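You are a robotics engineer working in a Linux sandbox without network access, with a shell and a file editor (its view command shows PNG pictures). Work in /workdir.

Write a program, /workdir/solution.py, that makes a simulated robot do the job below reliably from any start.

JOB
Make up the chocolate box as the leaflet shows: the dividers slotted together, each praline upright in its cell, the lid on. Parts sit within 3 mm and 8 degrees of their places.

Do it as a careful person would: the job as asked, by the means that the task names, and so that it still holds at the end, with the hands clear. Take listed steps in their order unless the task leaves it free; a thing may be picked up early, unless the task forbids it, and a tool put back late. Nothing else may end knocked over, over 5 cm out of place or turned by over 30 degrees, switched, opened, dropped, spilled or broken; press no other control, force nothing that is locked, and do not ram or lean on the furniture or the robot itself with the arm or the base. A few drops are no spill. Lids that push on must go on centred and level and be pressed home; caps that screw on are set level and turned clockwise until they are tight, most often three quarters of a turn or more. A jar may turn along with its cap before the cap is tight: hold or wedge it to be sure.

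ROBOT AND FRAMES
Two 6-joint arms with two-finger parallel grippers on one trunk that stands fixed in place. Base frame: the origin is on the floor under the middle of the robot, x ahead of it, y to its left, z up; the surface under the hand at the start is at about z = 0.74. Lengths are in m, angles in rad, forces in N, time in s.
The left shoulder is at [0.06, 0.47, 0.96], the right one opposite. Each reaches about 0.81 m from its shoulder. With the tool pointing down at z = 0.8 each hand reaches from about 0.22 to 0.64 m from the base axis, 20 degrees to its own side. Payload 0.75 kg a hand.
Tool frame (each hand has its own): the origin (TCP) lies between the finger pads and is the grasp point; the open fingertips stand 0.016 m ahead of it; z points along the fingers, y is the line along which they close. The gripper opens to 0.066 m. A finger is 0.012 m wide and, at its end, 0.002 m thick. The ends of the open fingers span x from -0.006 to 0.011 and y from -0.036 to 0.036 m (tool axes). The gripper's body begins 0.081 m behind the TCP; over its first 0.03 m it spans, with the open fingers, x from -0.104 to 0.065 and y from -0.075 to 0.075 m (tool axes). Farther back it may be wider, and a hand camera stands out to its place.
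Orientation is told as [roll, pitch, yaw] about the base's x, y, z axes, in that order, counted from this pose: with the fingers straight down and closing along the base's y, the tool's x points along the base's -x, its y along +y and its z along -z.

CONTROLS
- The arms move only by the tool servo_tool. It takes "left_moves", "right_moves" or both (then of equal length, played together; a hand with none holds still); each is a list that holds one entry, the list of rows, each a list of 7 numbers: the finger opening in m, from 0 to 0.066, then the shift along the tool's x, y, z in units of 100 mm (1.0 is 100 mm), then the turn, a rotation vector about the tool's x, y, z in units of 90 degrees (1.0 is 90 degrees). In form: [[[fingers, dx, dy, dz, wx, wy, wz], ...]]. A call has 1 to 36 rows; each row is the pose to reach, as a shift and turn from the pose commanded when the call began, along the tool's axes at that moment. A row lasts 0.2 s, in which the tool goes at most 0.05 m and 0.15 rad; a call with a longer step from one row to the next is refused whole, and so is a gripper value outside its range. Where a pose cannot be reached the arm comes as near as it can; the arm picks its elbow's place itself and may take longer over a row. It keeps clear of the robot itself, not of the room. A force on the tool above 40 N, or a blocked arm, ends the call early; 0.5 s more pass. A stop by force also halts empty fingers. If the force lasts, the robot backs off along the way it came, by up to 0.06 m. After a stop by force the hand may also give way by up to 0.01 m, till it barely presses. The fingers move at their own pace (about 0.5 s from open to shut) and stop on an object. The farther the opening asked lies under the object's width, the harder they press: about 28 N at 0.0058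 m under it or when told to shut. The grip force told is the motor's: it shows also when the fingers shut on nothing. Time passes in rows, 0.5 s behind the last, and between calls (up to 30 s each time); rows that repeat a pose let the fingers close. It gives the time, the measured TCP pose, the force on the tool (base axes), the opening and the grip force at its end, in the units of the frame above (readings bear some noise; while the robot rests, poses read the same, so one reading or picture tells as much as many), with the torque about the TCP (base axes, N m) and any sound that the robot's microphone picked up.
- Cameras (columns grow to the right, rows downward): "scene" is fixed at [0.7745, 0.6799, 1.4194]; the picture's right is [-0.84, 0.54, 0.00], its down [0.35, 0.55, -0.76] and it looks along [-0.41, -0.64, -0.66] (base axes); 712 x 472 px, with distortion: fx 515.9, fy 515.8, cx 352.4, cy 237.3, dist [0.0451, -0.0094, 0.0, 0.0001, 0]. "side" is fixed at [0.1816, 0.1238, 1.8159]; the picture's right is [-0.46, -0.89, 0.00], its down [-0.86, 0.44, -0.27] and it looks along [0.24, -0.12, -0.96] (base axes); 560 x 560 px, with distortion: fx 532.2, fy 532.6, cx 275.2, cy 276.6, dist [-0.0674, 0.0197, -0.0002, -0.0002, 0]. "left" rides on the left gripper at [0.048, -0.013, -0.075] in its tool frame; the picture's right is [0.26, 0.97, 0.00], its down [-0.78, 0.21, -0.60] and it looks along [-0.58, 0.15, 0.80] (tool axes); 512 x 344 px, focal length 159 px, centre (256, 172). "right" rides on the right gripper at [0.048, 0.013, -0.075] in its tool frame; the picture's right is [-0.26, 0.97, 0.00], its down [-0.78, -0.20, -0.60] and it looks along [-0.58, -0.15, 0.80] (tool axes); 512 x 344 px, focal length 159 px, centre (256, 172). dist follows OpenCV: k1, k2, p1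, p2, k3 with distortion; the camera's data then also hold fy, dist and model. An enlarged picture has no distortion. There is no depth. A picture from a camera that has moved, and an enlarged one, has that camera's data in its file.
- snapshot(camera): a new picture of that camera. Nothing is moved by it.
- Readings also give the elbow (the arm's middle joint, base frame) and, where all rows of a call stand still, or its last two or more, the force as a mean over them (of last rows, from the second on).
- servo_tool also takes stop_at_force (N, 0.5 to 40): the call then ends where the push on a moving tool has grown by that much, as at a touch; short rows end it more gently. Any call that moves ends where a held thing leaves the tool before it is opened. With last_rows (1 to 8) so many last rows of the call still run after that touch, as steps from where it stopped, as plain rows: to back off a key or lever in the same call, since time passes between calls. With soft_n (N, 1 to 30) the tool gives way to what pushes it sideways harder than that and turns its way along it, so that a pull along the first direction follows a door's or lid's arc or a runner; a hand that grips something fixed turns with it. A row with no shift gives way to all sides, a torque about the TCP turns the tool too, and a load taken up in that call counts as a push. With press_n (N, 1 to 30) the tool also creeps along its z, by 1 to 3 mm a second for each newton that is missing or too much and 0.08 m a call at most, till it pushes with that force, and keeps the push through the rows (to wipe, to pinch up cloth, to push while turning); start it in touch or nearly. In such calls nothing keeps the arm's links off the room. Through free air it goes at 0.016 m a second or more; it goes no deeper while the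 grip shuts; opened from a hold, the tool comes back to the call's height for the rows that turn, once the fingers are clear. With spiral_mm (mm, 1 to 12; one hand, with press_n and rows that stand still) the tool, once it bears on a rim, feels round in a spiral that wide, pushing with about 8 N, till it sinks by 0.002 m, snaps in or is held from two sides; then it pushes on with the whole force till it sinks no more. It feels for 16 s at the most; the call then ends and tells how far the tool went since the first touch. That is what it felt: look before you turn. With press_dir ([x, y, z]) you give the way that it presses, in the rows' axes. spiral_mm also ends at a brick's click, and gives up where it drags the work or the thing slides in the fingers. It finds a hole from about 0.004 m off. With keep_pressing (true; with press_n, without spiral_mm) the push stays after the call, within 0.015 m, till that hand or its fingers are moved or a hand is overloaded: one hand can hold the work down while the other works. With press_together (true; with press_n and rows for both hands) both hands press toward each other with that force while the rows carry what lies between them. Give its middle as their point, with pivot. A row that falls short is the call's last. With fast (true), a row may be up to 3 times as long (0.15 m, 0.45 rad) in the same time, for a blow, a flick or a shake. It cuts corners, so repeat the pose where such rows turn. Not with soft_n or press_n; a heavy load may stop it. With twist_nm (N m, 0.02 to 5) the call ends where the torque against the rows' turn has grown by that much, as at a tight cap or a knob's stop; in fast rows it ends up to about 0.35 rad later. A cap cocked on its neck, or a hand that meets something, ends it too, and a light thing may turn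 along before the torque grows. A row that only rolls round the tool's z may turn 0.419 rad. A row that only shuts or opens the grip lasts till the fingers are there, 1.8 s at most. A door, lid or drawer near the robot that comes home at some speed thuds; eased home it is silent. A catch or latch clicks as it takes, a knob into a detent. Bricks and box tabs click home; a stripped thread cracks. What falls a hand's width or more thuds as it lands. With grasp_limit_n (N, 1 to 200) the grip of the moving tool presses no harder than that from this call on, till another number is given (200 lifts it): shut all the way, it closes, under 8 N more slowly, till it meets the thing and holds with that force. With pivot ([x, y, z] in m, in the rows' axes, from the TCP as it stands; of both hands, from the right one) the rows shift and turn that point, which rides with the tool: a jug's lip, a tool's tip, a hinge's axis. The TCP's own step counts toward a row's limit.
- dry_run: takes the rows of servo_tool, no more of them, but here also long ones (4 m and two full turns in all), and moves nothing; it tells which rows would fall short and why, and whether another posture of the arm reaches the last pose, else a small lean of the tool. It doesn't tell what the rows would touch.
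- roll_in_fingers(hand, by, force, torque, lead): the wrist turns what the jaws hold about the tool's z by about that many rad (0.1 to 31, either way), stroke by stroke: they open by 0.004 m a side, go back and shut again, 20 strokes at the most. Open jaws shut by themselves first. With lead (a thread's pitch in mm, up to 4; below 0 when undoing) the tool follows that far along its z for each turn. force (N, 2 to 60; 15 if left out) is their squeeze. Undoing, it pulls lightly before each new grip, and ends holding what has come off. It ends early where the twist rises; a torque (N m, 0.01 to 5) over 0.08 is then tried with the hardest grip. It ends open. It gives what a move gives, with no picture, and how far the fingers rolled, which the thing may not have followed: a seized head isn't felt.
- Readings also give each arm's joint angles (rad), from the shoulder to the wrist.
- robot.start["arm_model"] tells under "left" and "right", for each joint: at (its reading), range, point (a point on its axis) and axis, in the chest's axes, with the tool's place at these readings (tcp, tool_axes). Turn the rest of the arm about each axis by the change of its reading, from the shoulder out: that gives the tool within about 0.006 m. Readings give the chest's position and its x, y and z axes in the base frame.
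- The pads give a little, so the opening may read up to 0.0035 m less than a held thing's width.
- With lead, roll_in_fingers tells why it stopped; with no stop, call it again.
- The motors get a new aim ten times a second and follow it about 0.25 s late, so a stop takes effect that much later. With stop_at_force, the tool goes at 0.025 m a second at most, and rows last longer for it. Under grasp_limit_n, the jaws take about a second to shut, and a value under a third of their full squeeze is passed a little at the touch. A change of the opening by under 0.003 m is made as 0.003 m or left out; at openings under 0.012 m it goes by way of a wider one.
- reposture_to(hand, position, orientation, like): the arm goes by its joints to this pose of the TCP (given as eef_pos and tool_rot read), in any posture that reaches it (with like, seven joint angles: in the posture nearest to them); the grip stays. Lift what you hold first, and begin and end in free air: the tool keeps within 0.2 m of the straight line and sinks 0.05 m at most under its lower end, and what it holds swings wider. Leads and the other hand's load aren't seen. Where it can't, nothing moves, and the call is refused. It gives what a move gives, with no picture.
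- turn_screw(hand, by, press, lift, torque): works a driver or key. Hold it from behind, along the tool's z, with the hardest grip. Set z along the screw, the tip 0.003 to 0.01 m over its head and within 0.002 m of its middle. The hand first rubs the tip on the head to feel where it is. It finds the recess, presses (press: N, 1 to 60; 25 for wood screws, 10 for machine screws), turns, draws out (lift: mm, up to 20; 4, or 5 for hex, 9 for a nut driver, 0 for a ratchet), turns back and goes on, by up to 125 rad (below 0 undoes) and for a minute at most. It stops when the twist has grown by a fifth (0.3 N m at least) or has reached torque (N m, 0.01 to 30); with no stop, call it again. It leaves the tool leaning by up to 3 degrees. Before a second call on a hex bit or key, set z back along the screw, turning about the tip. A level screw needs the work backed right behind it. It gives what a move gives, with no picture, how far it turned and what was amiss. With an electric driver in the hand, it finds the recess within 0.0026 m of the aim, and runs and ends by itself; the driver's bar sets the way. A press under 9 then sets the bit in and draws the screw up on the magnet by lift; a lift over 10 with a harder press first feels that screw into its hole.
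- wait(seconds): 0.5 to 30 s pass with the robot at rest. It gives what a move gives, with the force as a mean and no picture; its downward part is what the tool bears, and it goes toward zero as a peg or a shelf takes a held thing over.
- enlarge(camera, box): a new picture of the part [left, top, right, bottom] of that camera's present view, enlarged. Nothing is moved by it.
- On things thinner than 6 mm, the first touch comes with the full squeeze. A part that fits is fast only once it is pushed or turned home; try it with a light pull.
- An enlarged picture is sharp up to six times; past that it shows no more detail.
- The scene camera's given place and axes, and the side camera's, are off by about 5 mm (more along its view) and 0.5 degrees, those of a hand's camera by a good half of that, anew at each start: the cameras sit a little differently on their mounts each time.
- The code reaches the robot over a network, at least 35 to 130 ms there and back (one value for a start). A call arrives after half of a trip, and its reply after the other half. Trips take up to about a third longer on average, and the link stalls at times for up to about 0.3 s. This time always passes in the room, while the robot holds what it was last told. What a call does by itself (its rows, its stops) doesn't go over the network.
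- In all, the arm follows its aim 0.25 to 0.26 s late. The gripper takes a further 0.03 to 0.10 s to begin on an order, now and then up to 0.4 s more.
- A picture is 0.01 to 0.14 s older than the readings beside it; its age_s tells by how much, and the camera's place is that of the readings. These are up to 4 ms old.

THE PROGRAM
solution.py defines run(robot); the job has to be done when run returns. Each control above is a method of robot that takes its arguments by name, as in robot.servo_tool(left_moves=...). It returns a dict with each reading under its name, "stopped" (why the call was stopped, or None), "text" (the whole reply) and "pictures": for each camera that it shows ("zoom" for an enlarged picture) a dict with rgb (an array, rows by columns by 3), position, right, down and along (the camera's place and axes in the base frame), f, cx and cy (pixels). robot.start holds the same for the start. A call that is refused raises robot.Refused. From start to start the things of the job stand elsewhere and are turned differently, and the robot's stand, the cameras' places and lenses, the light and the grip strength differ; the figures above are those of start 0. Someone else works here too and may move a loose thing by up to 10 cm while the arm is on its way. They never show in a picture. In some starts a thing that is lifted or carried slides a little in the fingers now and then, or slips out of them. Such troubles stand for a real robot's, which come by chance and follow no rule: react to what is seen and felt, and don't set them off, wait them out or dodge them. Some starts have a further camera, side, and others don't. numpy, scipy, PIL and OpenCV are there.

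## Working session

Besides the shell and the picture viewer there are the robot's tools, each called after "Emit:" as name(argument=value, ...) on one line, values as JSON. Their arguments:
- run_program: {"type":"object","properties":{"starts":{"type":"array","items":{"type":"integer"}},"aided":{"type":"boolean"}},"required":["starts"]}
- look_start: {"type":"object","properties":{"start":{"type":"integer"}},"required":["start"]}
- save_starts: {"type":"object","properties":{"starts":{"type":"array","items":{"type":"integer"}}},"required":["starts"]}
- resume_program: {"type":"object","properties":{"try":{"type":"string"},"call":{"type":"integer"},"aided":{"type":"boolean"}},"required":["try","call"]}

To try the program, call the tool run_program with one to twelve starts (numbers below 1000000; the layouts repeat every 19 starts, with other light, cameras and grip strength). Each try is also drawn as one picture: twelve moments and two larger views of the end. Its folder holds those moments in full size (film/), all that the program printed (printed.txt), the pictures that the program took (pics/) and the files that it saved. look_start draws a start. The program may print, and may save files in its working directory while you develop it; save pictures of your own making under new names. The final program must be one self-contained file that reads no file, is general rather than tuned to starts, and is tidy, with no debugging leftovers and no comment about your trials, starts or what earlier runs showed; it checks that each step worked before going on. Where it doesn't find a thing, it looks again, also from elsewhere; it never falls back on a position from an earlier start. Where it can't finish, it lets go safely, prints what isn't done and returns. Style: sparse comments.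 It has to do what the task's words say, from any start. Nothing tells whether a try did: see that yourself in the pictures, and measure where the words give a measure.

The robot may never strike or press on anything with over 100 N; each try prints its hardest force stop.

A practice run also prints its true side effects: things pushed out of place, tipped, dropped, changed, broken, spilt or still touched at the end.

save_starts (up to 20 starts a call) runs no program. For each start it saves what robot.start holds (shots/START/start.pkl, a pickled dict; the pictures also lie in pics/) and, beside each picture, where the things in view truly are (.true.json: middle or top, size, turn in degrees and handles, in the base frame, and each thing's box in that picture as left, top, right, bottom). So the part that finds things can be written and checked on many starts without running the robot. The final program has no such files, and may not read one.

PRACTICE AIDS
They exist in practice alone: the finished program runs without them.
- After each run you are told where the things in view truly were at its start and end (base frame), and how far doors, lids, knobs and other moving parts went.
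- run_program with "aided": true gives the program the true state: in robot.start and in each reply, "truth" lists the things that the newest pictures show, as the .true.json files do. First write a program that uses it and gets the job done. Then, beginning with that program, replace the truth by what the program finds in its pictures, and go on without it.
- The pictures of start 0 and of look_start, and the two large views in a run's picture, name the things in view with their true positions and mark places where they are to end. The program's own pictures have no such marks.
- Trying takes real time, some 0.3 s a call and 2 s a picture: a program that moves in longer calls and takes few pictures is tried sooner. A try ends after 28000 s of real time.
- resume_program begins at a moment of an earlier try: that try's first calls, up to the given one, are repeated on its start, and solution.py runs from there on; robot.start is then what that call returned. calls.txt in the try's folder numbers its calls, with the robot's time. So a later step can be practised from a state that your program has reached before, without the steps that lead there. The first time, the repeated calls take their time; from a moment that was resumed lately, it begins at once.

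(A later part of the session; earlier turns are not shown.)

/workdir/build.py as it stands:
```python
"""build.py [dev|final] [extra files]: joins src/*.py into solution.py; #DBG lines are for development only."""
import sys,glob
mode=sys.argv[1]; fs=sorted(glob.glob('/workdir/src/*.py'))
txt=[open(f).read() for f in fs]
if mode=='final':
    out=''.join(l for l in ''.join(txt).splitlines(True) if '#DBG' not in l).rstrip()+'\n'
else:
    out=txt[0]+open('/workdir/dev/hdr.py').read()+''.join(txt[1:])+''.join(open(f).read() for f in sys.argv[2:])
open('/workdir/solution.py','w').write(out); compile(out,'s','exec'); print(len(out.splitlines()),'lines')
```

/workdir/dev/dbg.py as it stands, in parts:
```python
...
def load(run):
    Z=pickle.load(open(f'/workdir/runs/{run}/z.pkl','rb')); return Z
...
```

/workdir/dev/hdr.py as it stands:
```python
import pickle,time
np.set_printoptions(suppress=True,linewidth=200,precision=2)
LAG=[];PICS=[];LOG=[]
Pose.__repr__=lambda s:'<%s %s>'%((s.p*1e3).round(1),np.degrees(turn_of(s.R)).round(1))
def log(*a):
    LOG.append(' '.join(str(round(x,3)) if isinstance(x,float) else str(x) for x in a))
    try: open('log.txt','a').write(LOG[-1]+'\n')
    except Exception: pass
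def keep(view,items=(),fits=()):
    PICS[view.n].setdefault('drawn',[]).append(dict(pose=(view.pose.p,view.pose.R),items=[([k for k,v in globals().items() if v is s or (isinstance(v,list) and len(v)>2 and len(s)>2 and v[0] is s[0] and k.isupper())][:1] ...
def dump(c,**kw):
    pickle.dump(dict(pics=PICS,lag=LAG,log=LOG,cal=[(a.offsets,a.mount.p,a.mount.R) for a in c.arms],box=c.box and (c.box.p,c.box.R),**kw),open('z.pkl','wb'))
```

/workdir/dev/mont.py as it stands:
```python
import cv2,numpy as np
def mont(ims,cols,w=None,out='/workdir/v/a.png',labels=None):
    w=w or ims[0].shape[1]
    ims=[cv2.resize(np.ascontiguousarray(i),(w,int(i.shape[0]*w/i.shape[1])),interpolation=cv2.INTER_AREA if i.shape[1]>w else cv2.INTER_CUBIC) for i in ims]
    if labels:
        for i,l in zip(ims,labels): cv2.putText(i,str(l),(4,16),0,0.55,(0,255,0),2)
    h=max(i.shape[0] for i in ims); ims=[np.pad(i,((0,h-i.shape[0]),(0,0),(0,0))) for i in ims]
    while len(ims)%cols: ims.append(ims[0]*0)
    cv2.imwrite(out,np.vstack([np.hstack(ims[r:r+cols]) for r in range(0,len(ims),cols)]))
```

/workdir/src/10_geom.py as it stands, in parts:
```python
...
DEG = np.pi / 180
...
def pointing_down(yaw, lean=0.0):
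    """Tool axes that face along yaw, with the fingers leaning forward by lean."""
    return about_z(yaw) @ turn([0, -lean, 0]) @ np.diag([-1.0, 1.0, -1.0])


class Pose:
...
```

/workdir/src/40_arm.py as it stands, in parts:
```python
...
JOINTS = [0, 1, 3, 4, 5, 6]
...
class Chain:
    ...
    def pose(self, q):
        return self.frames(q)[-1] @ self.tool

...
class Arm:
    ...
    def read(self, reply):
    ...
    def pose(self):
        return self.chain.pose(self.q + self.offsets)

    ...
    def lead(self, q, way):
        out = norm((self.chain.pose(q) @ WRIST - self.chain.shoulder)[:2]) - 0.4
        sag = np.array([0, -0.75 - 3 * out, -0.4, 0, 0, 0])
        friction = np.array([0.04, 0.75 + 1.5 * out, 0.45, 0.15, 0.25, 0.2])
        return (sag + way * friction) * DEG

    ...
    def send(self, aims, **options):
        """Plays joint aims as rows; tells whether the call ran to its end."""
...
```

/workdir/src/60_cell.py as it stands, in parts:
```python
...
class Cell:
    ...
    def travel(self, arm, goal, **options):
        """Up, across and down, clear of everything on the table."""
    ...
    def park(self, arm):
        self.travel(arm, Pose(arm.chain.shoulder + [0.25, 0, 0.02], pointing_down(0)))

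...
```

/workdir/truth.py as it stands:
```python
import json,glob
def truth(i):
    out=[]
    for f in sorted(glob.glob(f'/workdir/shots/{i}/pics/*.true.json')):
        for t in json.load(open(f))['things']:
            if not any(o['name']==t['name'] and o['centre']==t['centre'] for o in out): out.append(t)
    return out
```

```bash
cd /workdir/runs/010_start23 && sed -n '/^stock/,$p' log.txt | grep -v watch | cut -c1-200 | head -64; grep -h -A6 "STOP\|Traceback" ../010_start*/log.txt | head -20
```

```text
stock 0.244 <[352.  490.  747.4] [ -0.    0.  152.3]> <[529.  393.7 744.8] [-0.   0.1 87.2]> [<[453.7 353.8 746. ] [-0.   0.  82.1]>, <[391.7 347.8 745.4] [ 0.   0.  87.9]>, <[459.8 470.5 745.8] [-0. 
spot <[370.  94. 740.] [  0.   0. 150.]> 6.47
close left 57 <[492.2 154.8 739.9] [ -0.    0.  138.8]> 1.0 385
carry <[ 0.  40.2 32. ] [180.  -0.   0.]> <[370.  94. 740.] [  0.   0. 150.]> [0.   0.   0.02]
close left 58 <[492.5 154.8 739.6] [  0.1  -0.2 138.8]> 0.99 314
wall 0.002
close left 60 <[367.6  96.2 739.5] [  0.1  -0.1 150.3]> 1.0 387
close left 61 <[530.7 394.8 744.9] [  0.1  -0.3 -92.2]> 0.94 391
close left 62 <[530.9 394.9 746. ] [  1.   -1.2 -92.1]> 0.75 324
pinched 0.001 <[-19.2   0.6  27.7] [   0.7 -179.9    2.4]>
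  held <[-18.2  -0.   26.8] [  -0.1 -180.     0.1]> in box <[-0.3 -0.5 42.8] [   0.1   -0.6 -164.5]> 0.71 345 [ 1.6 -1.1  3.9]
   at 0.029 1 <[-1.  -0.6 -1.1] [ 0.3 -0.4 -0.2]> [  7.9 -10.5  -4.4]
  held <[-18.2   0.2  26.4] [  0.  179.8   0.3]> in box <[-1.5  0.4 34.4] [  -0.9    0.6 -164.8]> 0.77 377 [  7.9 -10.5  -4.4]
   at 0.028 1 <[-0.6  1.  -1.7] [-0.2  0.1  0.2]> [ 0.9 -1.  -6.5]
   at 0.004 1 <[-0.   0.3  0.1] [-0.1 -0.1 -0. ]> [-6.9  7.7  2.5]
  held <[-18.8  -0.5  26.7] [  0.1 179.8   1.8]> in box <[-0.6  0.3  7.9] [  -0.3    1.2 -165.1]> 0.86 446 [-6.9  7.7  2.5]
   at 0.003 0 <[-0.5 -0.4 -0.9] [ 0.2  0.  -0.1]> [-7.3  8.9  1.7]
  held <[-18.6   0.   26.9] [ -0.4 179.6   2.2]> in box <[-0.9  0.2  8.2] [  -0.4    1.  -179.1]> 0.88 430 [-7.3  8.9  1.7]
   at 0.002 0 <[1.  0.  1.2] [ 0.   0.2 -0.2]> [-6.1  7.8  2.3]
   at -0.0 0 <[-0.4  0.1 -0.6] [ 0.1 -0.2  0.1]> [ 1.8 -2.7 -7.4]
  held <[-18.5   0.3  26.2] [ -0.4 179.6   0.2]> in box <[-0.7 -0.3  5.3] [  -0.4   -1.5 -179.8]> 0.88 430 [ 1.8 -2.7 -7.4]
  held <[-17.    0.7  29.3] [  -0.2 -179.7   -2.1]> in box <[-0.5  0.1  3.6] [  -0.1    0.5 -179.3]> 0.91 568 [-0.5  1.1 -6.4]
  held <[-15.3   1.1  61. ] [  -0.2 -179.8   -1.1]> in box <[-0.5 -0.1  3.6] [  -0.1   -0.6 -179.3]> 0.89 613 [ 1.5 -0.5 -7.1]
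SHORT
close left 77 <[464.3 476.  745.9] [-0.  0. 88.]> 0.89 146
close left 78 <[464.4 478.9 746.6] [ 0.1  0.1 88. ]> 0.74 168
pinched 0.001 <[-0.8  0.7 32. ] [  0.1 180.   -0.3]>
  held <[-1.  -0.9 31.8] [  -0.1 -179.7    0.6]> in box <[-0.4 -1.9 42.4] [  0.8   0.1 -69.6]> 0.74 124 [0.4 0.  3.7]
   at 0.029 1 <[ 2.7 -0.5 -0.5] [0.4 0.6 0.1]> [-7.5  8.8  3.3]
  held <[-1.  -0.6 31.8] [  -0.1 -179.6    0.7]> in box <[-1.9  2.7 33.2] [  0.3   0.6 -70.1]> 0.7 111 [-7.5  8.8  3.3]
   at 0.028 1 <[-0.6 -0.2 -0.1] [-0.1 -0.1 -0. ]> [ 8.5 -8.9 -4.4]
   at 0.022 1 <[ 1.3 -0.5 -1. ] [ 0.   0.2 -0.1]> [-6.3  9.1  2.6]
   at 0.022 0 <[1.1 1.2 0.7] [-0.1  0.2  0. ]> [  6.4 -10.1  -4.6]
  held <[-0.5 -1.2 31.8] [   0.  -177.1   -1.1]> in box <[ 3.5  1.  25.8] [ -0.6   5.5 -90. ]> 0.5 61 [  6.4 -10.1  -4.6]
   at 0.016 0 <[ 1.1  1.3 -0.3] [-0.1  0.2 -0. ]> [-6.9 10.9  1.6]
   at 0.007 0 <[-0.8  0.3 -0.6] [-0.  -0.2 -0.2]> [-0.9  0.5  6.9]
  held <[-0.6 -1.3 33.3] [  -0. -178.   -3.]> in box <[-2.3 -0.2 11.3] [ -0.7  -1.5 -90.1]> 0.33 51 [-0.9  0.5  6.9]
  held <[ 1.  -1.8 17.1] [  -0.9 -176.8    1.6]> in box <[-3.   2.5 25.7] [  2.7  -2.9 -89.7]> 0.7 315 [ 0.1 -0.6  2.7]
  held <[ 7.3 -0.7 52.2] [  -0.1 -179.7    6.6]> in box <[-1.3  7.5 21.8] [  3.3  -8.1 -90. ]> 0.82 352 [-0.1 -1.  -6.9]
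SHORT
close left 91 <[396.3 351.  746. ] [  0.   -0.1 -92.2]> 0.85 187
close left 92 <[396.6 351.2 746.1] [  0.4  -0.4 -92.1]> 0.78 178
pinched 0.001 <[ 0.5 -0.1 30.9] [  -0.  -179.9    0.9]>
  held <[ 0.7 -0.6 31.2] [  -0.2 -179.6    0.4]> in box <[40.6 -0.6 42.1] [  0.4  -0.6 -70.1]> 0.65 100 [ 0.1 -1.5  3.8]
   at 0.029 1 <[ 2.  -1.7 -2.8] [0.3 0.2 0.2]> [ 1.  -2.2 -6. ]
  held <[ 0.8 -0.7 31.1] [  -0.1 -179.3    0.3]> in box <[37.2  1.5 35.7] [  0.1   0.6 -70.3]> 0.68 99 [ 1.  -2.2 -6. ]
   at 0.028 1 <[1.6 0.4 0.3] [ 0.1  0.2 -0.3]> [ 2.1 -0.9  4. ]
   at 0.022 1 <[-0.2 -1.5 -0.5] [ 0.   0.1 -0.1]> [  7.6 -11.   -6.2]
   at 0.022 0 <[ 0.9 -0.5  0.6] [ 0.   0.1 -0.2]> [ 7.  -7.8 -4.7]
  held <[-0.5 -0.1 38. ] [ -0.3 178.8   0.2]> in box <[42.8 -0.6 15.1] [ -3.6   1.9 -90.2]> 0.55 75 [ 7.  -7.8 -4.7]
   at 0.016 0 <[-0.3  1.4 -0. ] [ 0.   0.  -0.5]> [  8.3 -11.   -5.8]
   at 0.007 0 <[ 0.8 -0.5 -0.6] [ 0.1  0.1 -0.1]> [ 0.8 -0.6 -6. ]
  held <[-0.3  0.2 38.8] [ -0.7 179.3   1.8]> in box <[41.3 -0.4  9.2] [ -2.2   2.8 -90.7]> 0.51 69 [ 0.8 -0.6 -6. ]
  held <[-1.1  0.3 41.8] [  0.2 177.7  -0.6]> in box <[36.5  0.2 13. ] [  1.4  -3.4 -90.4]> 0.8 280 [ 3.1 -2.5 -5.7]
  held <[-1.6  0.4 71.7] [  0.6 177.7  -8.2]> in box <[38.2  0.3 13.1] [  5.2  -7.  -90.2]> 0.89 286 [ 0.9 -1.5 -6.4]
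SHORT
close left 105 <[463.5 358.6 746.1] [  0.1  -0.1 -91.9]> 0.87 192
close left 106 <[463.8 358.6 746.3] [  0.4  -0.5 -91.8]> 0.82 186
pinched 0.001 <[ 0.1 -0.6 30. ] [ -0.2 179.9  -0.7]>
  held <[ 0.9 -1.1 29.9] [   0.  -179.3    0.4]> in box <[-42.5   1.   44.7] [  0.5  -0.3 -70. ]> 0.74 135 [ 1.5 -1.5  3.8]
   at 0.029 1 <[ 1.  -0.1  1.3] [ 0.  -0.2  0.4]> [  9.7 -12.5  -4.8]
  held <[ 0.2 -0.7 30.4] [   0.1 -179.2    0.1]> in box <[-39.9   0.5  31.3] [ -0.2   0.3 -70.4]> 0.76 125 [  9.7 -12.5  -4.8]
   at 0.028 1 <[-1.4 -0.2 -1.3] [ 0.1  0.1 -0.2]> [ 11.8 -14.4  -4.7]
   at 0.022 1 <[0.  2.3 1.3] [-0.3  0.1  0.1]> [-4.3  5.1  2.4]
Traceback (most recent call last):
  File "solution.py", line 1154, in run
    c.tag='short'; log('SHORT'); c.set_short(p)
                                 ~~~~~~~~~~~^^^
  File "solution.py", line 1142, in set_short
    self.fit_divider(SHORT, held, place, 20 * DEG, [[(entry + 0.003, 1)], [(entry + 0.002, 1), (entry - 0.0035, 1), (entry - 0.0035, 0)], [(0.016, 0), (0.0075, 0)]])
    ~~~~~~~~~~~~~~~~^^^^^^^^^^^^^^^^^^^^^^^^^^^^^^^^^^^^^^^^^^^^^^^^^^^^^^^^^^^^^^^^^^^^^^^^^^^^^^^^^^^^^^^^^^^^^^^^^^^^^^^^^^^^^^^^^^^^^^^^^^^^^^^^^^^^^^^^^^^^^^^^^
```

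```bash
cd /workdir/dev && python3 - <<'E'
from dbg import *
Z=load('010_start23'); L=[l for l in Z['lag'] if l[0]=='left']
print(len(L))
prev=None
for n,(s,b,q,aim,way,dr,rows,goal,latest) in enumerate(L):
    if 92<=n<135:
        j=[1,2,4]
        f=lambda x:' '.join('%6.2f'%v for v in np.degrees(x))
        print(n,'%2d'%rows,'want',f((goal-b)[j]),'| daim',f((aim-prev)[j]),'| miss',f((q-goal)[j]),'| aim-q',f((aim-q)[j]),'| base',f((q-goal)[[0,3,5]]))
    prev=aim
E
```

```text
181
92  1 want   0.32  -0.06  -0.03 | daim   1.75  -0.90   0.00 | miss   0.02  -0.26   0.10 | aim-q  -0.45  -0.65  -0.16 | base   0.01   0.19   0.06
93  8 want  -0.22   0.64  -0.48 | daim  -1.89   1.28  -0.47 | miss  -0.05   0.29  -0.41 | aim-q  -2.06  -0.29   0.26 | base  -0.09  -0.32  -0.20
94  1 want   0.05  -0.29   0.41 | daim   0.00  -0.97   0.67 | miss  -0.05  -0.34   0.31 | aim-q  -2.06  -0.64   0.21 | base   0.06  -0.21   0.16
95  1 want   0.05   0.34  -0.31 | daim   0.00   0.98  -0.58 | miss  -0.02  -0.44   0.47 | aim-q  -2.10   0.44  -0.53 | base   0.08   0.23  -0.07
96  1 want   0.02   0.44  -0.47 | daim   0.00   0.39  -0.42 | miss  -0.03   0.23  -0.18 | aim-q  -2.08   0.17  -0.30 | base   0.10   0.21  -0.02
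97  2 want   4.27  -6.86   7.31 | daim   5.90  -7.89   7.99 | miss  -0.04   0.18   0.02 | aim-q  -0.42  -1.03   0.37 | base   0.01   0.01   0.14
98  1 want   0.04  -0.18  -0.02 | daim   0.00  -0.17   0.00 | miss   0.08  -0.27   0.29 | aim-q  -0.54  -0.75   0.10 | base   0.02  -0.16   0.10
99  1 want  -0.08   0.27  -0.29 | daim  -1.80   1.03  -0.50 | miss  -0.14   0.27  -0.15 | aim-q  -2.12  -0.27   0.03 | base   0.14  -0.23   0.04
100  1 want   0.14  -0.27   0.15 | daim   1.81  -0.97   0.50 | miss  -0.18   0.27  -0.09 | aim-q  -0.27  -1.24   0.47 | base   0.10   0.22   0.01
101  3 want   1.01   0.00  -1.02 | daim   0.97   0.00  -1.60 | miss   0.12  -0.39  -0.09 | aim-q  -0.43  -0.85  -0.03 | base   0.04   0.10  -0.45
102  1 want  -0.12   0.39   0.09 | daim  -1.94   1.17   0.52 | miss  -0.09  -0.13   0.00 | aim-q  -2.16   0.06   0.40 | base  -0.03   0.10  -0.22
103  1 want   0.09   0.13  -0.00 | daim   1.80   0.12   0.00 | miss  -0.07  -0.01   0.21 | aim-q  -0.37   0.07   0.19 | base  -0.01  -0.24   0.26
104  1 want   0.07   0.01  -0.21 | daim   0.07   0.00  -0.50 | miss  -0.07   0.00   0.19 | aim-q  -0.30   0.05  -0.29 | base   0.02  -0.24   0.29
105  4 want  -3.05  -0.73   3.78 | daim  -4.84  -1.73   4.36 | miss   0.18  -0.64   0.64 | aim-q  -2.43  -0.33  -0.24 | base   0.03   0.10  -0.00
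106  2 want  -2.30  -1.14   3.45 | daim  -2.25  -1.26   3.72 | miss  -0.02   0.38  -0.32 | aim-q  -2.35  -0.82   0.36 | base  -0.00   0.12   0.07
107 19 want -23.38  40.52 -21.68 | daim -22.67  41.43 -22.27 | miss   0.07  -0.34   0.17 | aim-q  -1.71   0.43  -0.40 | base   0.07  -0.11   0.14
108  1 want   1.99   1.03  -2.91 | daim   3.40   0.97  -2.85 | miss  -0.13   0.03   0.22 | aim-q  -0.16   0.34  -0.55 | base   0.05   0.14  -0.19
109  3 want   4.35   0.04  -4.50 | daim   4.28   0.07  -4.36 | miss   0.04   0.44  -0.16 | aim-q  -0.27  -0.06  -0.25 | base   0.20  -0.30   0.41
110  2 want   2.71  -0.19  -2.83 | daim   2.71  -0.81  -2.87 | miss  -0.07   0.18  -0.15 | aim-q  -0.20  -0.86  -0.14 | base  -0.03  -0.17  -0.13
111  1 want   0.07  -0.18   0.15 | daim   0.07  -0.17   0.51 | miss  -0.03   0.03  -0.10 | aim-q  -0.18  -0.88   0.32 | base  -0.08   0.05   0.28
112  1 want   0.03  -0.03   0.10 | daim   0.00   0.00   0.09 | miss   0.02  -0.06   0.00 | aim-q  -0.22  -0.78   0.32 | base  -0.01   0.10   0.20
113  3 want  -1.83  -0.18   2.01 | daim  -3.20  -0.19   2.00 | miss  -0.06   0.07  -0.12 | aim-q  -1.57  -0.85   0.40 | base   0.01   0.00  -0.13
114  3 want  -6.68  -1.64   8.31 | daim  -6.71  -1.58   8.20 | miss   0.29   0.20  -0.35 | aim-q  -1.89  -1.00   0.63 | base   0.02   0.10  -0.18
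115 22 want  13.14 -22.86  10.13 | daim  14.59 -22.62   9.88 | miss  -0.00  -0.18   0.39 | aim-q  -0.44  -0.58  -0.01 | base   0.05  -0.11   0.07
116  2 want   2.53   1.15  -3.89 | daim   2.53   1.92  -4.11 | miss  -0.26   0.57  -0.35 | aim-q  -0.18  -0.39   0.12 | base   0.09  -0.17  -0.04
117  3 want   0.79   0.71  -2.09 | daim   0.76   0.78  -2.19 | miss   0.26  -0.50   0.40 | aim-q  -0.47   0.18  -0.39 | base  -0.25   0.08  -0.04
118  1 want  -0.26   0.50  -0.40 | daim  -1.81   0.49  -0.38 | miss   0.14  -0.01  -0.14 | aim-q  -2.17   0.17  -0.23 | base  -0.08  -0.15   0.12
119  1 want  -0.14   0.01   0.14 | daim  -0.14   0.00   0.66 | miss  -0.04   0.06   0.41 | aim-q  -2.13   0.11  -0.12 | base   0.08   0.25  -0.34
120  1 want   0.04  -0.06  -0.41 | daim   0.00  -1.03  -0.60 | miss  -0.13  -0.43   0.17 | aim-q  -2.04  -0.43  -0.49 | base   0.08  -0.06  -0.13
121  2 want   0.26   0.40  -0.14 | daim   1.90   0.87  -0.14 | miss   0.11  -0.08  -0.29 | aim-q  -0.51   0.12  -0.19 | base  -0.10  -0.00   0.30
122  1 want  -0.11   0.08   0.29 | daim  -1.63   0.08   0.67 | miss   0.09  -0.07   0.48 | aim-q  -2.12   0.19  -0.29 | base  -0.05  -0.10  -0.20
123  1 want  -0.09   0.07  -0.48 | daim  -0.09   0.07  -0.62 | miss  -0.06  -0.03   0.19 | aim-q  -2.06   0.22  -0.62 | base   0.01  -0.11  -0.12
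124  1 want   0.06   0.03  -0.19 | daim   1.72   0.00  -0.18 | miss   0.04  -0.00  -0.26 | aim-q  -0.44   0.19  -0.35 | base   0.14   0.15   0.32
125  2 want   0.60   0.13  -0.51 | daim   0.60   0.12  -0.52 | miss   0.05   0.09  -0.08 | aim-q  -0.48   0.10  -0.28 | base   0.13  -0.30   0.03
126  1 want  -0.05  -0.09   0.08 | daim   0.00  -1.04   0.47 | miss   0.17  -0.58   0.35 | aim-q  -0.60  -0.28  -0.24 | base  -0.05   0.09  -0.17
127  1 want  -0.17   0.58  -0.35 | daim  -1.61   1.05  -0.50 | miss   0.18  -0.30   0.13 | aim-q  -2.23   0.48  -0.52 | base  -0.12  -0.03  -0.05
128  1 want  -0.18   0.30  -0.13 | daim  -0.17   0.28  -0.13 | miss   0.06  -0.23   0.10 | aim-q  -2.28   0.69  -0.62 | base  -0.18   0.08  -0.18
129  8 want  -0.17   0.44  -0.42 | daim  -0.11   0.39  -0.40 | miss  -0.26   0.58  -0.49 | aim-q  -1.96   0.06  -0.11 | base   0.05  -0.12  -0.46
130  1 want   0.26  -0.58   0.49 | daim   1.80  -1.38   0.78 | miss   0.04   0.09  -0.30 | aim-q  -0.46  -0.84   0.48 | base   0.06   0.08  -0.01
131  1 want  -0.04  -0.09   0.30 | daim   0.00  -0.09   0.28 | miss   0.16  -0.21   0.20 | aim-q  -0.58  -0.63   0.26 | base  -0.00  -0.12   0.04
132  1 want  -0.16   0.21  -0.20 | daim  -1.63   0.99  -0.76 | miss   0.14  -0.14  -0.07 | aim-q  -2.19   0.29  -0.23 | base   0.04   0.13   0.15
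133  2 want   1.68  -4.34   5.55 | daim   3.43  -5.38   5.98 | miss   0.10  -0.21   0.15 | aim-q  -0.54  -0.53   0.05 | base  -0.06  -0.08  -0.27
134  1 want  -0.10   0.21  -0.15 | daim  -1.70   0.95  -0.54 | miss   0.08   0.15  -0.22 | aim-q  -2.22   0.06  -0.12 | base  -0.06  -0.02   0.22
```

```bash
cd /workdir && cat > dev/x3.py <<'E'
def run(robot):
    c=Cell(robot); c.park(c.right); a=c.left; rng=np.random.default_rng(0)
    P=Pose([0.36,0.04,0.83],pointing_down(-0.9)); c.travel(a,P); a.opening=0.02
    centre=lambda:a.q+a.lead(a.q,np.zeros(6))
    def ramp_to(aim,n,hold=0): a.send([a.aim+(aim-a.aim)*k/n for k in range(1,n+1)]+[aim]*hold)
    D=lambda x:' '.join('%5.2f'%v for v in np.degrees(x))
    for j in (4,2,1,3,0):
        for m,n in ((0.15,1),(0.4,1),(0.4,4),(1.0,2)):
            out=[]; ramp_to(centre(),2); q0=a.q.copy()
            for s in (-1,1):
                aim=a.aim.copy(); aim[j]=a.q[j]+a.lead(a.q,np.full(6,s))[j]; ramp_to(aim,2)
                for k in range(6 if m<1 else 4):
                    aim=a.aim.copy(); aim[j]+=s*m*DEG; ramp_to(aim,n); out.append(a.aim[j]-a.q[j])
            log('joint',j,'step',m,'rows',n,'lag',D(out),'| drift',D(a.q-q0))
    for n in (1,2,5):
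        out=[]
        ramp_to(centre(),2); base=a.aim.copy()
        for k in range(7):
            ramp_to(base+np.array([0,-1.6,0,0,1.0,0])*DEG,2)
            ramp_to(base+np.array([0,1.3,0,0,-0.8+rng.uniform(-.3,.3),0])*DEG,n); out.append(a.aim-a.q)
        for j in (1,2,3,4): log('descent rows',n,'joint',j,D(np.array(out)[:,j]))
E
python3 build.py dev dev/x3.py
```

```text
1165 lines
```

Emit:
run_program(starts=[19,23], aided=true)

```text
start 19: the program ran to its end; ended at 340 s after 328 calls; force stops 0; side effects: none; picture: runs/011_start19/film.png
truly, at the start (base frame, m): chocolate box middle [0.457, 0.015, 0.755], turned -112.0 degrees; long divider middle [0.558, 0.287, 0.756], turned -102.0 degrees; short divider middle [0.507, 0.38, 0.756], turned -102.0 degrees; short divider middle [0.482, 0.263, 0.756], turned -102.0 degrees; short divider middle [0.416, 0.267, 0.756], turned -102.0 degrees; red praline middle [0.374, -0.179, 0.756], turned -118.0 degrees; gold praline middle [0.29, -0.151, 0.753], turned -178.0 degrees; blue praline middle [0.31, -0.217, 0.757], turned -153.0 degrees; white praline middle [0.507, -0.338, 0.756], turned 77.0 degrees; blue praline middle [0.583, -0.221, 0.757], turned -34.0 degrees; white praline middle [0.521, -0.279, 0.756], turned 93.0 degrees; gold praline middle [0.326, -0.328, 0.756], turned 179.0 degrees; red praline middle [0.418, -0.289, 0.756], turned 136.0 degrees; chocolate box lid middle [0.354, 0.351, 0.765], turned -102.0 degrees; chocolate box parts board middle [0.456, -0.265, 0.743], turned -77.0 degrees; chocolate box parts board middle [0.45, 0.331, 0.746], turned -102.0 degrees
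truly, at the end (base frame, m): chocolate box middle [0.457, 0.015, 0.755], turned -112.0 degrees; long divider middle [0.558, 0.287, 0.756], turned -102.0 degrees; short divider middle [0.507, 0.38, 0.756], turned -102.0 degrees; short divider middle [0.482, 0.263, 0.756], turned -102.0 degrees; short divider middle [0.416, 0.267, 0.756], turned -102.0 degrees; red praline middle [0.374, -0.179, 0.756], turned -118.0 degrees; gold praline middle [0.29, -0.151, 0.753], turned -178.0 degrees; blue praline middle [0.31, -0.217, 0.757], turned -153.0 degrees; white praline middle [0.507, -0.338, 0.756], turned 77.0 degrees; blue praline middle [0.583, -0.221, 0.757], turned -34.0 degrees; white praline middle [0.521, -0.279, 0.756], turned 93.0 degrees; gold praline middle [0.326, -0.328, 0.756], turned 179.0 degrees; red praline middle [0.418, -0.289, 0.756], turned 136.0 degrees; chocolate box lid middle [0.354, 0.351, 0.765], turned -102.0 degrees; chocolate box parts board middle [0.45, 0.331, 0.746], turned -102.0 degrees; chocolate box parts board middle [0.456, -0.265, 0.743], turned -77.0 degrees

start 23: the program ran to its end; ended at 322 s after 328 calls; force stops 0; side effects: none; picture: runs/011_start23/film.png
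truly, at the start (base frame, m): chocolate box middle [0.498, 0.15, 0.755], turned 138.0 degrees; long divider middle [0.539, 0.391, 0.756], turned -93.0 degrees; short divider middle [0.473, 0.474, 0.756], turned -93.0 degrees; short divider middle [0.467, 0.354, 0.756], turned -93.0 degrees; short divider middle [0.402, 0.348, 0.756], turned -93.0 degrees; red praline middle [0.33, -0.011, 0.756], turned 171.0 degrees; gold praline middle [0.404, -0.213, 0.756], turned -50.0 degrees; blue praline middle [0.594, -0.226, 0.757], turned 154.0 degrees; white praline middle [0.414, -0.277, 0.756], turned -54.0 degrees; blue praline middle [0.459, -0.21, 0.757], turned -151.0 degrees; white praline middle [0.39, -0.005, 0.756], turned 64.0 degrees; gold praline middle [0.595, -0.165, 0.756], turned 29.0 degrees; red praline middle [0.544, -0.14, 0.756], turned 108.0 degrees; chocolate box lid middle [0.363, 0.488, 0.765], turned -29.0 degrees; chocolate box parts board middle [0.459, -0.148, 0.743], turned -97.0 degrees; chocolate box parts board middle [0.425, 0.417, 0.746], turned -93.0 degrees
truly, at the end (base frame, m): chocolate box middle [0.498, 0.15, 0.755], turned 138.0 degrees; long divider middle [0.539, 0.391, 0.756], turned -93.0 degrees; short divider middle [0.473, 0.474, 0.756], turned -93.0 degrees; short divider middle [0.467, 0.354, 0.756], turned -93.0 degrees; short divider middle [0.402, 0.348, 0.756], turned -93.0 degrees; red praline middle [0.33, -0.011, 0.756], turned 171.0 degrees; gold praline middle [0.404, -0.213, 0.756], turned -50.0 degrees; blue praline middle [0.594, -0.226, 0.757], turned 154.0 degrees; white praline middle [0.414, -0.277, 0.756], turned -54.0 degrees; blue praline middle [0.459, -0.21, 0.757], turned -151.0 degrees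; white praline middle [0.39, -0.005, 0.756], turned 64.0 degrees; gold praline middle [0.595, -0.165, 0.756], turned 29.0 degrees; red praline middle [0.544, -0.14, 0.756], turned 108.0 degrees; chocolate box lid middle [0.363, 0.488, 0.765], turned -29.0 degrees; chocolate box parts board middle [0.459, -0.148, 0.743], turned -97.0 degrees; chocolate box parts board middle [0.425, 0.417, 0.746], turned -93.0 degrees
```

```bash
cd /workdir && cat runs/011_start*/log.txt
```

```text
joint 4 step 0.15 rows 1 lag -0.45 -0.14 -0.29 -0.45 -0.19 -0.34 -0.20 -0.05  0.07 -0.11  0.05  0.35 | drift -0.13 -0.13  0.14 -0.00 -0.01 -0.13
joint 4 step 0.4 rows 1 lag -0.10 -0.52 -0.63 -0.35 -0.09 -0.49  0.35 -0.03  0.34  0.33  0.44  0.52 | drift  0.01 -0.07  0.23 -0.24 -0.04 -0.01
joint 4 step 0.4 rows 4 lag  0.12 -0.31 -0.31 -0.45 -0.38 -0.25  0.10  0.40  0.93  0.27  0.28  0.25 | drift -0.05 -0.02  0.24  0.01  0.01 -0.11
joint 4 step 1.0 rows 2 lag -0.54 -0.48 -0.37 -0.03  0.09  0.54  0.39 -0.19 | drift  0.01  0.07 -0.11 -0.05  0.22  0.03
joint 2 step 0.15 rows 1 lag -0.86 -0.95 -0.71 -0.51 -0.63 -0.72 -0.36 -0.28 -0.57 -0.68 -0.48 -0.74 | drift -0.01 -0.09  0.66 -0.06 -0.46 -0.33
joint 2 step 0.4 rows 1 lag -0.75 -0.65 -0.74 -0.52 -0.96 -0.25 -0.29 -0.11  0.02 -0.02 -0.07 -0.41 | drift  0.00  0.07 -0.14 -0.02 -0.22 -0.22
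joint 2 step 0.4 rows 4 lag -0.58 -0.89 -0.93 -0.65 -0.87 -0.60 -0.24 -0.58 -0.35 -0.35 -0.53 -0.45 | drift -0.03 -0.05  0.25  0.00 -0.14 -0.03
joint 2 step 1.0 rows 2 lag -1.16 -0.75 -0.81 -0.54  0.08  0.28  0.21  0.05 | drift -0.02  0.13 -0.31 -0.01  0.01 -0.31
joint 1 step 0.15 rows 1 lag -2.23 -2.38 -2.32 -2.36 -2.33 -2.32 -0.53 -0.44 -0.35 -0.48 -0.54 -0.49 | drift  0.04  0.57 -0.29 -0.23  0.13  0.24
joint 1 step 0.4 rows 1 lag -2.43 -2.42 -2.40 -2.45 -2.25 -2.28 -0.64 -0.61 -0.47 -0.38 -0.69 -0.48 | drift -0.02  0.53 -0.02  0.01 -0.05 -0.14
joint 1 step 0.4 rows 4 lag -2.35 -2.30 -2.24 -2.18 -2.40 -2.31 -0.41 -0.33 -0.22 -0.19 -0.41 -0.37 | drift  0.04  0.45  0.12 -0.23  0.07  0.01
joint 1 step 1.0 rows 2 lag -2.18 -2.31 -2.14 -1.96 -0.22 -0.27 -0.24 -0.20 | drift  0.01 -0.07  0.10 -0.26 -0.20  0.05
joint 3 step 0.15 rows 1 lag -0.17 -0.13 -0.28 -0.18 -0.14 -0.04  0.30  0.32  0.34  0.49  0.01  0.16 | drift -0.01 -0.07  0.30 -0.13 -0.23  0.04
joint 3 step 0.4 rows 1 lag -0.23 -0.31  0.10 -0.10 -0.25 -0.26 -0.09  0.32  0.01  0.41  0.06  0.44 | drift  0.02 -0.00  0.17 -0.17  0.24  0.08
joint 3 step 0.4 rows 4 lag -0.23 -0.25 -0.33 -0.29 -0.12 -0.19  0.28  0.04  0.44  0.15  0.35  0.14 | drift  0.02 -0.08  0.10  0.06 -0.03 -0.11
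joint 3 step 1.0 rows 2 lag -0.32 -0.04 -0.28 -0.07  0.24  0.28  0.14  0.43 | drift -0.04  0.02 -0.03 -0.36  0.41  0.09
joint 0 step 0.15 rows 1 lag -0.13 -0.05 -0.20 -0.19 -0.20 -0.10  0.18  0.27  0.25  0.31  0.07  0.17 | drift -0.06 -0.19  0.55 -0.13 -0.18 -0.01
joint 0 step 0.4 rows 1 lag -0.18 -0.05 -0.19  0.08 -0.25  0.07  0.41  0.10  0.01  0.22  0.36  0.13 | drift -0.20 -0.05  0.28 -0.12  0.01  0.07
joint 0 step 0.4 rows 4 lag -0.32 -0.14 -0.32 -0.23 -0.25 -0.33  0.27  0.18  0.21  0.25  0.08  0.28 | drift  0.05 -0.10  0.40  0.00 -0.19  0.05
joint 0 step 1.0 rows 2 lag -0.29 -0.18 -0.23 -0.10  0.09  0.23 -0.02  0.20 | drift -0.11 -0.08  0.18  0.15  0.19  0.23
descent rows 1 joint 1 -0.19 -0.28 -0.13 -0.04  0.12 -0.01  0.03
descent rows 1 joint 2 -0.77 -0.84 -0.86 -0.87 -1.03 -1.12 -1.15
descent rows 1 joint 3  0.13 -0.12  0.02 -0.08  0.14  0.12  0.05
descent rows 1 joint 4 -0.24 -0.18 -0.05  0.04  0.11  0.20  0.72
descent rows 2 joint 1 -0.29 -0.10 -0.11 -0.06 -0.28 -0.08  0.16
descent rows 2 joint 2 -0.61 -0.84 -0.93 -0.85 -0.82 -0.85 -1.29
descent rows 2 joint 3  0.13  0.13  0.02  0.01  0.01  0.02 -0.02
descent rows 2 joint 4 -0.24 -0.14 -0.20  0.11 -0.19  0.27  0.61
descent rows 5 joint 1 -0.00 -0.23 -0.21 -0.09 -0.08 -0.11 -0.22
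descent rows 5 joint 2 -1.20 -1.02 -0.88 -0.98 -1.07 -0.97 -0.95
descent rows 5 joint 3  0.21  0.08  0.07  0.08 -0.04  0.09  0.21
descent rows 5 joint 4  0.41 -0.10  0.10  0.23  0.28  0.22 -0.04
joint 4 step 0.15 rows 1 lag -0.49  0.05 -0.09 -0.26 -0.41 -0.56  0.37  0.56  0.35  0.34  0.10  0.25 | drift -0.01  0.04 -0.05 -0.17  0.31  0.05
joint 4 step 0.4 rows 1 lag -0.27 -0.54 -0.68  0.10 -0.28 -0.37 -0.07  0.29  0.25  0.00  0.37  0.33 | drift  0.02 -0.00  0.19  0.02  0.04  0.13
joint 4 step 0.4 rows 4 lag -0.04 -0.22 -0.42  0.04 -0.45 -0.20  0.14  0.18  0.63  0.79  0.34  0.26 | drift -0.03  0.03  0.14 -0.05 -0.06  0.16
joint 4 step 1.0 rows 2 lag -0.03 -0.34 -0.17 -0.30  0.38 -0.03  0.42  0.39 | drift -0.03 -0.03  0.16  0.25 -0.09 -0.35
joint 2 step 0.15 rows 1 lag -0.82 -0.93 -0.73 -0.87 -0.96 -0.73 -0.07 -0.11 -0.11 -0.27 -0.15 -0.06 | drift  0.05  0.00 -0.01  0.11 -0.17  0.12
joint 2 step 0.4 rows 1 lag -0.42 -0.76 -0.43 -0.27 -0.63 -0.37  0.20 -0.30 -0.40  0.02 -0.11 -0.15 | drift -0.07 -0.01 -0.29  0.13 -0.40 -0.41
joint 2 step 0.4 rows 4 lag -0.57 -0.48 -0.59 -0.44 -0.29  0.15 -0.44 -0.40  0.00 -0.18  0.08 -0.08 | drift -0.01  0.03 -0.87  0.06 -0.08 -0.09
joint 2 step 1.0 rows 2 lag  0.08 -0.57 -0.61 -0.52  0.09  0.27  0.21 -0.14 | drift -0.04  0.02 -0.13 -0.01 -0.06 -0.03
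joint 1 step 0.15 rows 1 lag -2.20 -1.94 -2.05 -2.17 -2.27 -2.39 -0.53 -0.45 -0.33 -0.23 -0.38 -0.41 | drift -0.04  0.54 -0.34  0.02  0.09 -0.04
joint 1 step 0.4 rows 1 lag -2.21 -2.28 -2.43 -2.24 -2.10 -2.04 -0.14 -0.07  0.16 -0.41 -0.05  0.01 | drift  0.03 -0.24  0.56  0.05 -0.44  0.18
joint 1 step 0.4 rows 4 lag -2.26 -2.26 -2.34 -2.17 -2.18 -2.13 -0.19 -0.45 -0.46 -0.27 -0.08  0.01 | drift -0.05 -0.15  0.39  0.18 -0.31 -0.18
joint 1 step 1.0 rows 2 lag -2.03 -2.09 -2.35 -2.36  0.03 -0.26 -0.27 -0.07 | drift -0.11  0.18  0.45  0.01 -0.57 -0.12
joint 3 step 0.15 rows 1 lag -0.05 -0.20 -0.35  0.06  0.04 -0.11  0.23  0.18  0.10  0.20  0.21  0.36 | drift  0.01 -0.10  0.05 -0.25  0.06  0.34
joint 3 step 0.4 rows 1 lag -0.36  0.04 -0.18 -0.33 -0.11 -0.38  0.11  0.50  0.14  0.27  0.41 -0.06 | drift  0.00 -0.11  0.41  0.44 -0.22 -0.06
joint 3 step 0.4 rows 4 lag -0.26  0.03 -0.37 -0.02 -0.43 -0.20  0.24  0.34  0.30  0.26  0.54  0.37 | drift -0.06 -0.20  0.76 -0.17 -0.37  0.00
joint 3 step 1.0 rows 2 lag -0.17 -0.16 -0.40 -0.09  0.26  0.21  0.34  0.15 | drift  0.04 -0.01  0.26 -0.05 -0.13  0.06
joint 0 step 0.15 rows 1 lag -0.19  0.01  0.02  0.01 -0.15 -0.10  0.08  0.16  0.12  0.10  0.22  0.13 | drift -0.03 -0.10  0.39  0.10  0.17  0.22
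joint 0 step 0.4 rows 1 lag -0.08 -0.02 -0.34 -0.10 -0.02 -0.11 -0.04  0.10 -0.11  0.08 -0.07  0.15 | drift -0.04  0.02 -0.53 -0.01  0.45  0.08
joint 0 step 0.4 rows 4 lag -0.19 -0.29 -0.04 -0.27 -0.10 -0.21  0.03  0.19  0.03  0.14  0.09  0.19 | drift  0.02  0.03 -0.12  0.13  0.08  0.09
joint 0 step 1.0 rows 2 lag  0.03 -0.11 -0.06 -0.20 -0.05  0.06 -0.00  0.17 | drift  0.03 -0.06  0.11 -0.05  0.06  0.17
descent rows 1 joint 1  0.04 -0.08 -0.02 -0.28 -0.27 -0.14  0.21
descent rows 1 joint 2 -0.64 -0.94 -0.87 -0.89 -0.70 -0.81 -1.06
descent rows 1 joint 3 -0.03 -0.03  0.11  0.02 -0.06  0.01 -0.10
descent rows 1 joint 4  0.07  0.27  0.29  0.15  0.15  0.35  0.20
descent rows 2 joint 1 -0.23 -0.38 -0.01 -0.31 -0.23 -0.28 -0.07
descent rows 2 joint 2 -0.51 -0.40 -0.83 -0.99 -0.69 -0.42 -0.82
descent rows 2 joint 3 -0.00  0.11  0.01 -0.05  0.15  0.05 -0.08
descent rows 2 joint 4 -0.12 -0.44  0.27 -0.09  0.01 -0.21  0.36
descent rows 5 joint 1 -0.30 -0.15 -0.54 -0.21 -0.22 -0.22 -0.04
descent rows 5 joint 2 -0.74 -0.72 -0.51 -0.59 -0.75 -0.65 -1.05
descent rows 5 joint 3 -0.02 -0.03 -0.03  0.01 -0.00  0.02 -0.23
descent rows 5 joint 4  0.00  0.24 -0.08 -0.00 -0.10  0.16  0.21
```

```bash
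cd /workdir && cat > dev/x3.py <<'E'
def run(robot):
    c=Cell(robot); c.park(c.right); a=c.left; rng=np.random.default_rng(0)
    P=Pose([0.36,0.04,0.83],pointing_down(-0.9)); c.travel(a,P); a.opening=0.02
    centre=lambda:a.q+a.lead(a.q,np.zeros(6))
    def ramp_to(aim,n,hold=0,**o): a.send([a.aim+(aim-a.aim)*k/n for k in range(1,n+1)]+[aim]*hold,**o)
    D=lambda x:' '.join('%5.2f'%v for v in np.degrees(x))
    q0=a.q.copy(); J0=np.array(a.reply['left_joint angles'])[JOINTS]; p0=a.pose.p
    def L(t): log(t,'lag',D(a.aim-a.q),'| q',D(a.q-q0),'| raw',D(np.array(a.reply['left_joint angles'])[JOINTS]-J0),((a.pose.p-p0)*1e3).round(1),a.force,a.reply['t'])
    log(a.reply['left_eef_pos'],a.reply['left_tool_rot'],a.reply['left_joint angles'])
    L('arr')
    for k in range(3): a.read(robot.wait(seconds=2)); L('wait')
    for k in range(4): ramp_to(a.aim,1); L('zero')
    ramp_to(centre(),2); L('centre')
    for k in range(2): a.read(robot.wait(seconds=2)); L('wait')
    for k in range(4): ramp_to(a.aim,1); L('zero')
    for k in range(6): ramp_to(a.aim+np.array([0.01,0,0,0,0,0])*DEG,1); L('tiny')
    for k in range(6): ramp_to(a.aim+np.array([0,0,0,0,0,1])*DEG,1); L('roll')
    for k in range(8): ramp_to(a.aim+np.array([0,0,0,0,0.15,0])*DEG,1); L('pitch')
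    for k in range(8): ramp_to(a.aim+np.array([0,0,0,0,0.15,0])*DEG,1,2); L('pitch hold')
E
python3 build.py dev dev/x3.py
```

```text
1163 lines
```

Emit:
run_program(starts=[19], aided=true)

```text
start 19: the program ran to its end; ended at 53 s after 45 calls; force stops 0; side effects: none; picture: runs/012_start19/film.png
truly, at the start (base frame, m): chocolate box middle [0.457, 0.015, 0.755], turned -112.0 degrees; long divider middle [0.558, 0.287, 0.756], turned -102.0 degrees; short divider middle [0.507, 0.38, 0.756], turned -102.0 degrees; short divider middle [0.482, 0.263, 0.756], turned -102.0 degrees; short divider middle [0.416, 0.267, 0.756], turned -102.0 degrees; red praline middle [0.374, -0.179, 0.756], turned -118.0 degrees; gold praline middle [0.29, -0.151, 0.753], turned -178.0 degrees; blue praline middle [0.31, -0.217, 0.757], turned -153.0 degrees; white praline middle [0.507, -0.338, 0.756], turned 77.0 degrees; blue praline middle [0.583, -0.221, 0.757], turned -34.0 degrees; white praline middle [0.521, -0.279, 0.756], turned 93.0 degrees; gold praline middle [0.326, -0.328, 0.756], turned 179.0 degrees; red praline middle [0.418, -0.289, 0.756], turned 136.0 degrees; chocolate box lid middle [0.354, 0.351, 0.765], turned -102.0 degrees; chocolate box parts board middle [0.456, -0.265, 0.743], turned -77.0 degrees; chocolate box parts board middle [0.45, 0.331, 0.746], turned -102.0 degrees
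truly, at the end (base frame, m): chocolate box middle [0.411, 0.046, 0.755], turned -114.0 degrees; long divider middle [0.558, 0.287, 0.756], turned -102.0 degrees; short divider middle [0.507, 0.38, 0.756], turned -102.0 degrees; short divider middle [0.482, 0.263, 0.756], turned -102.0 degrees; short divider middle [0.416, 0.267, 0.756], turned -102.0 degrees; red praline middle [0.374, -0.179, 0.756], turned -118.0 degrees; gold praline middle [0.29, -0.151, 0.753], turned -178.0 degrees; blue praline middle [0.31, -0.217, 0.757], turned -153.0 degrees; white praline middle [0.507, -0.338, 0.756], turned 77.0 degrees; blue praline middle [0.583, -0.221, 0.757], turned -34.0 degrees; white praline middle [0.521, -0.279, 0.756], turned 93.0 degrees; gold praline middle [0.326, -0.328, 0.756], turned 179.0 degrees; red praline middle [0.418, -0.289, 0.756], turned 136.0 degrees; chocolate box lid middle [0.354, 0.351, 0.765], turned -102.0 degrees; chocolate box parts board middle [0.45, 0.331, 0.746], turned -102.0 degrees; chocolate box parts board middle [0.456, -0.265, 0.743], turned -77.0 degrees
```

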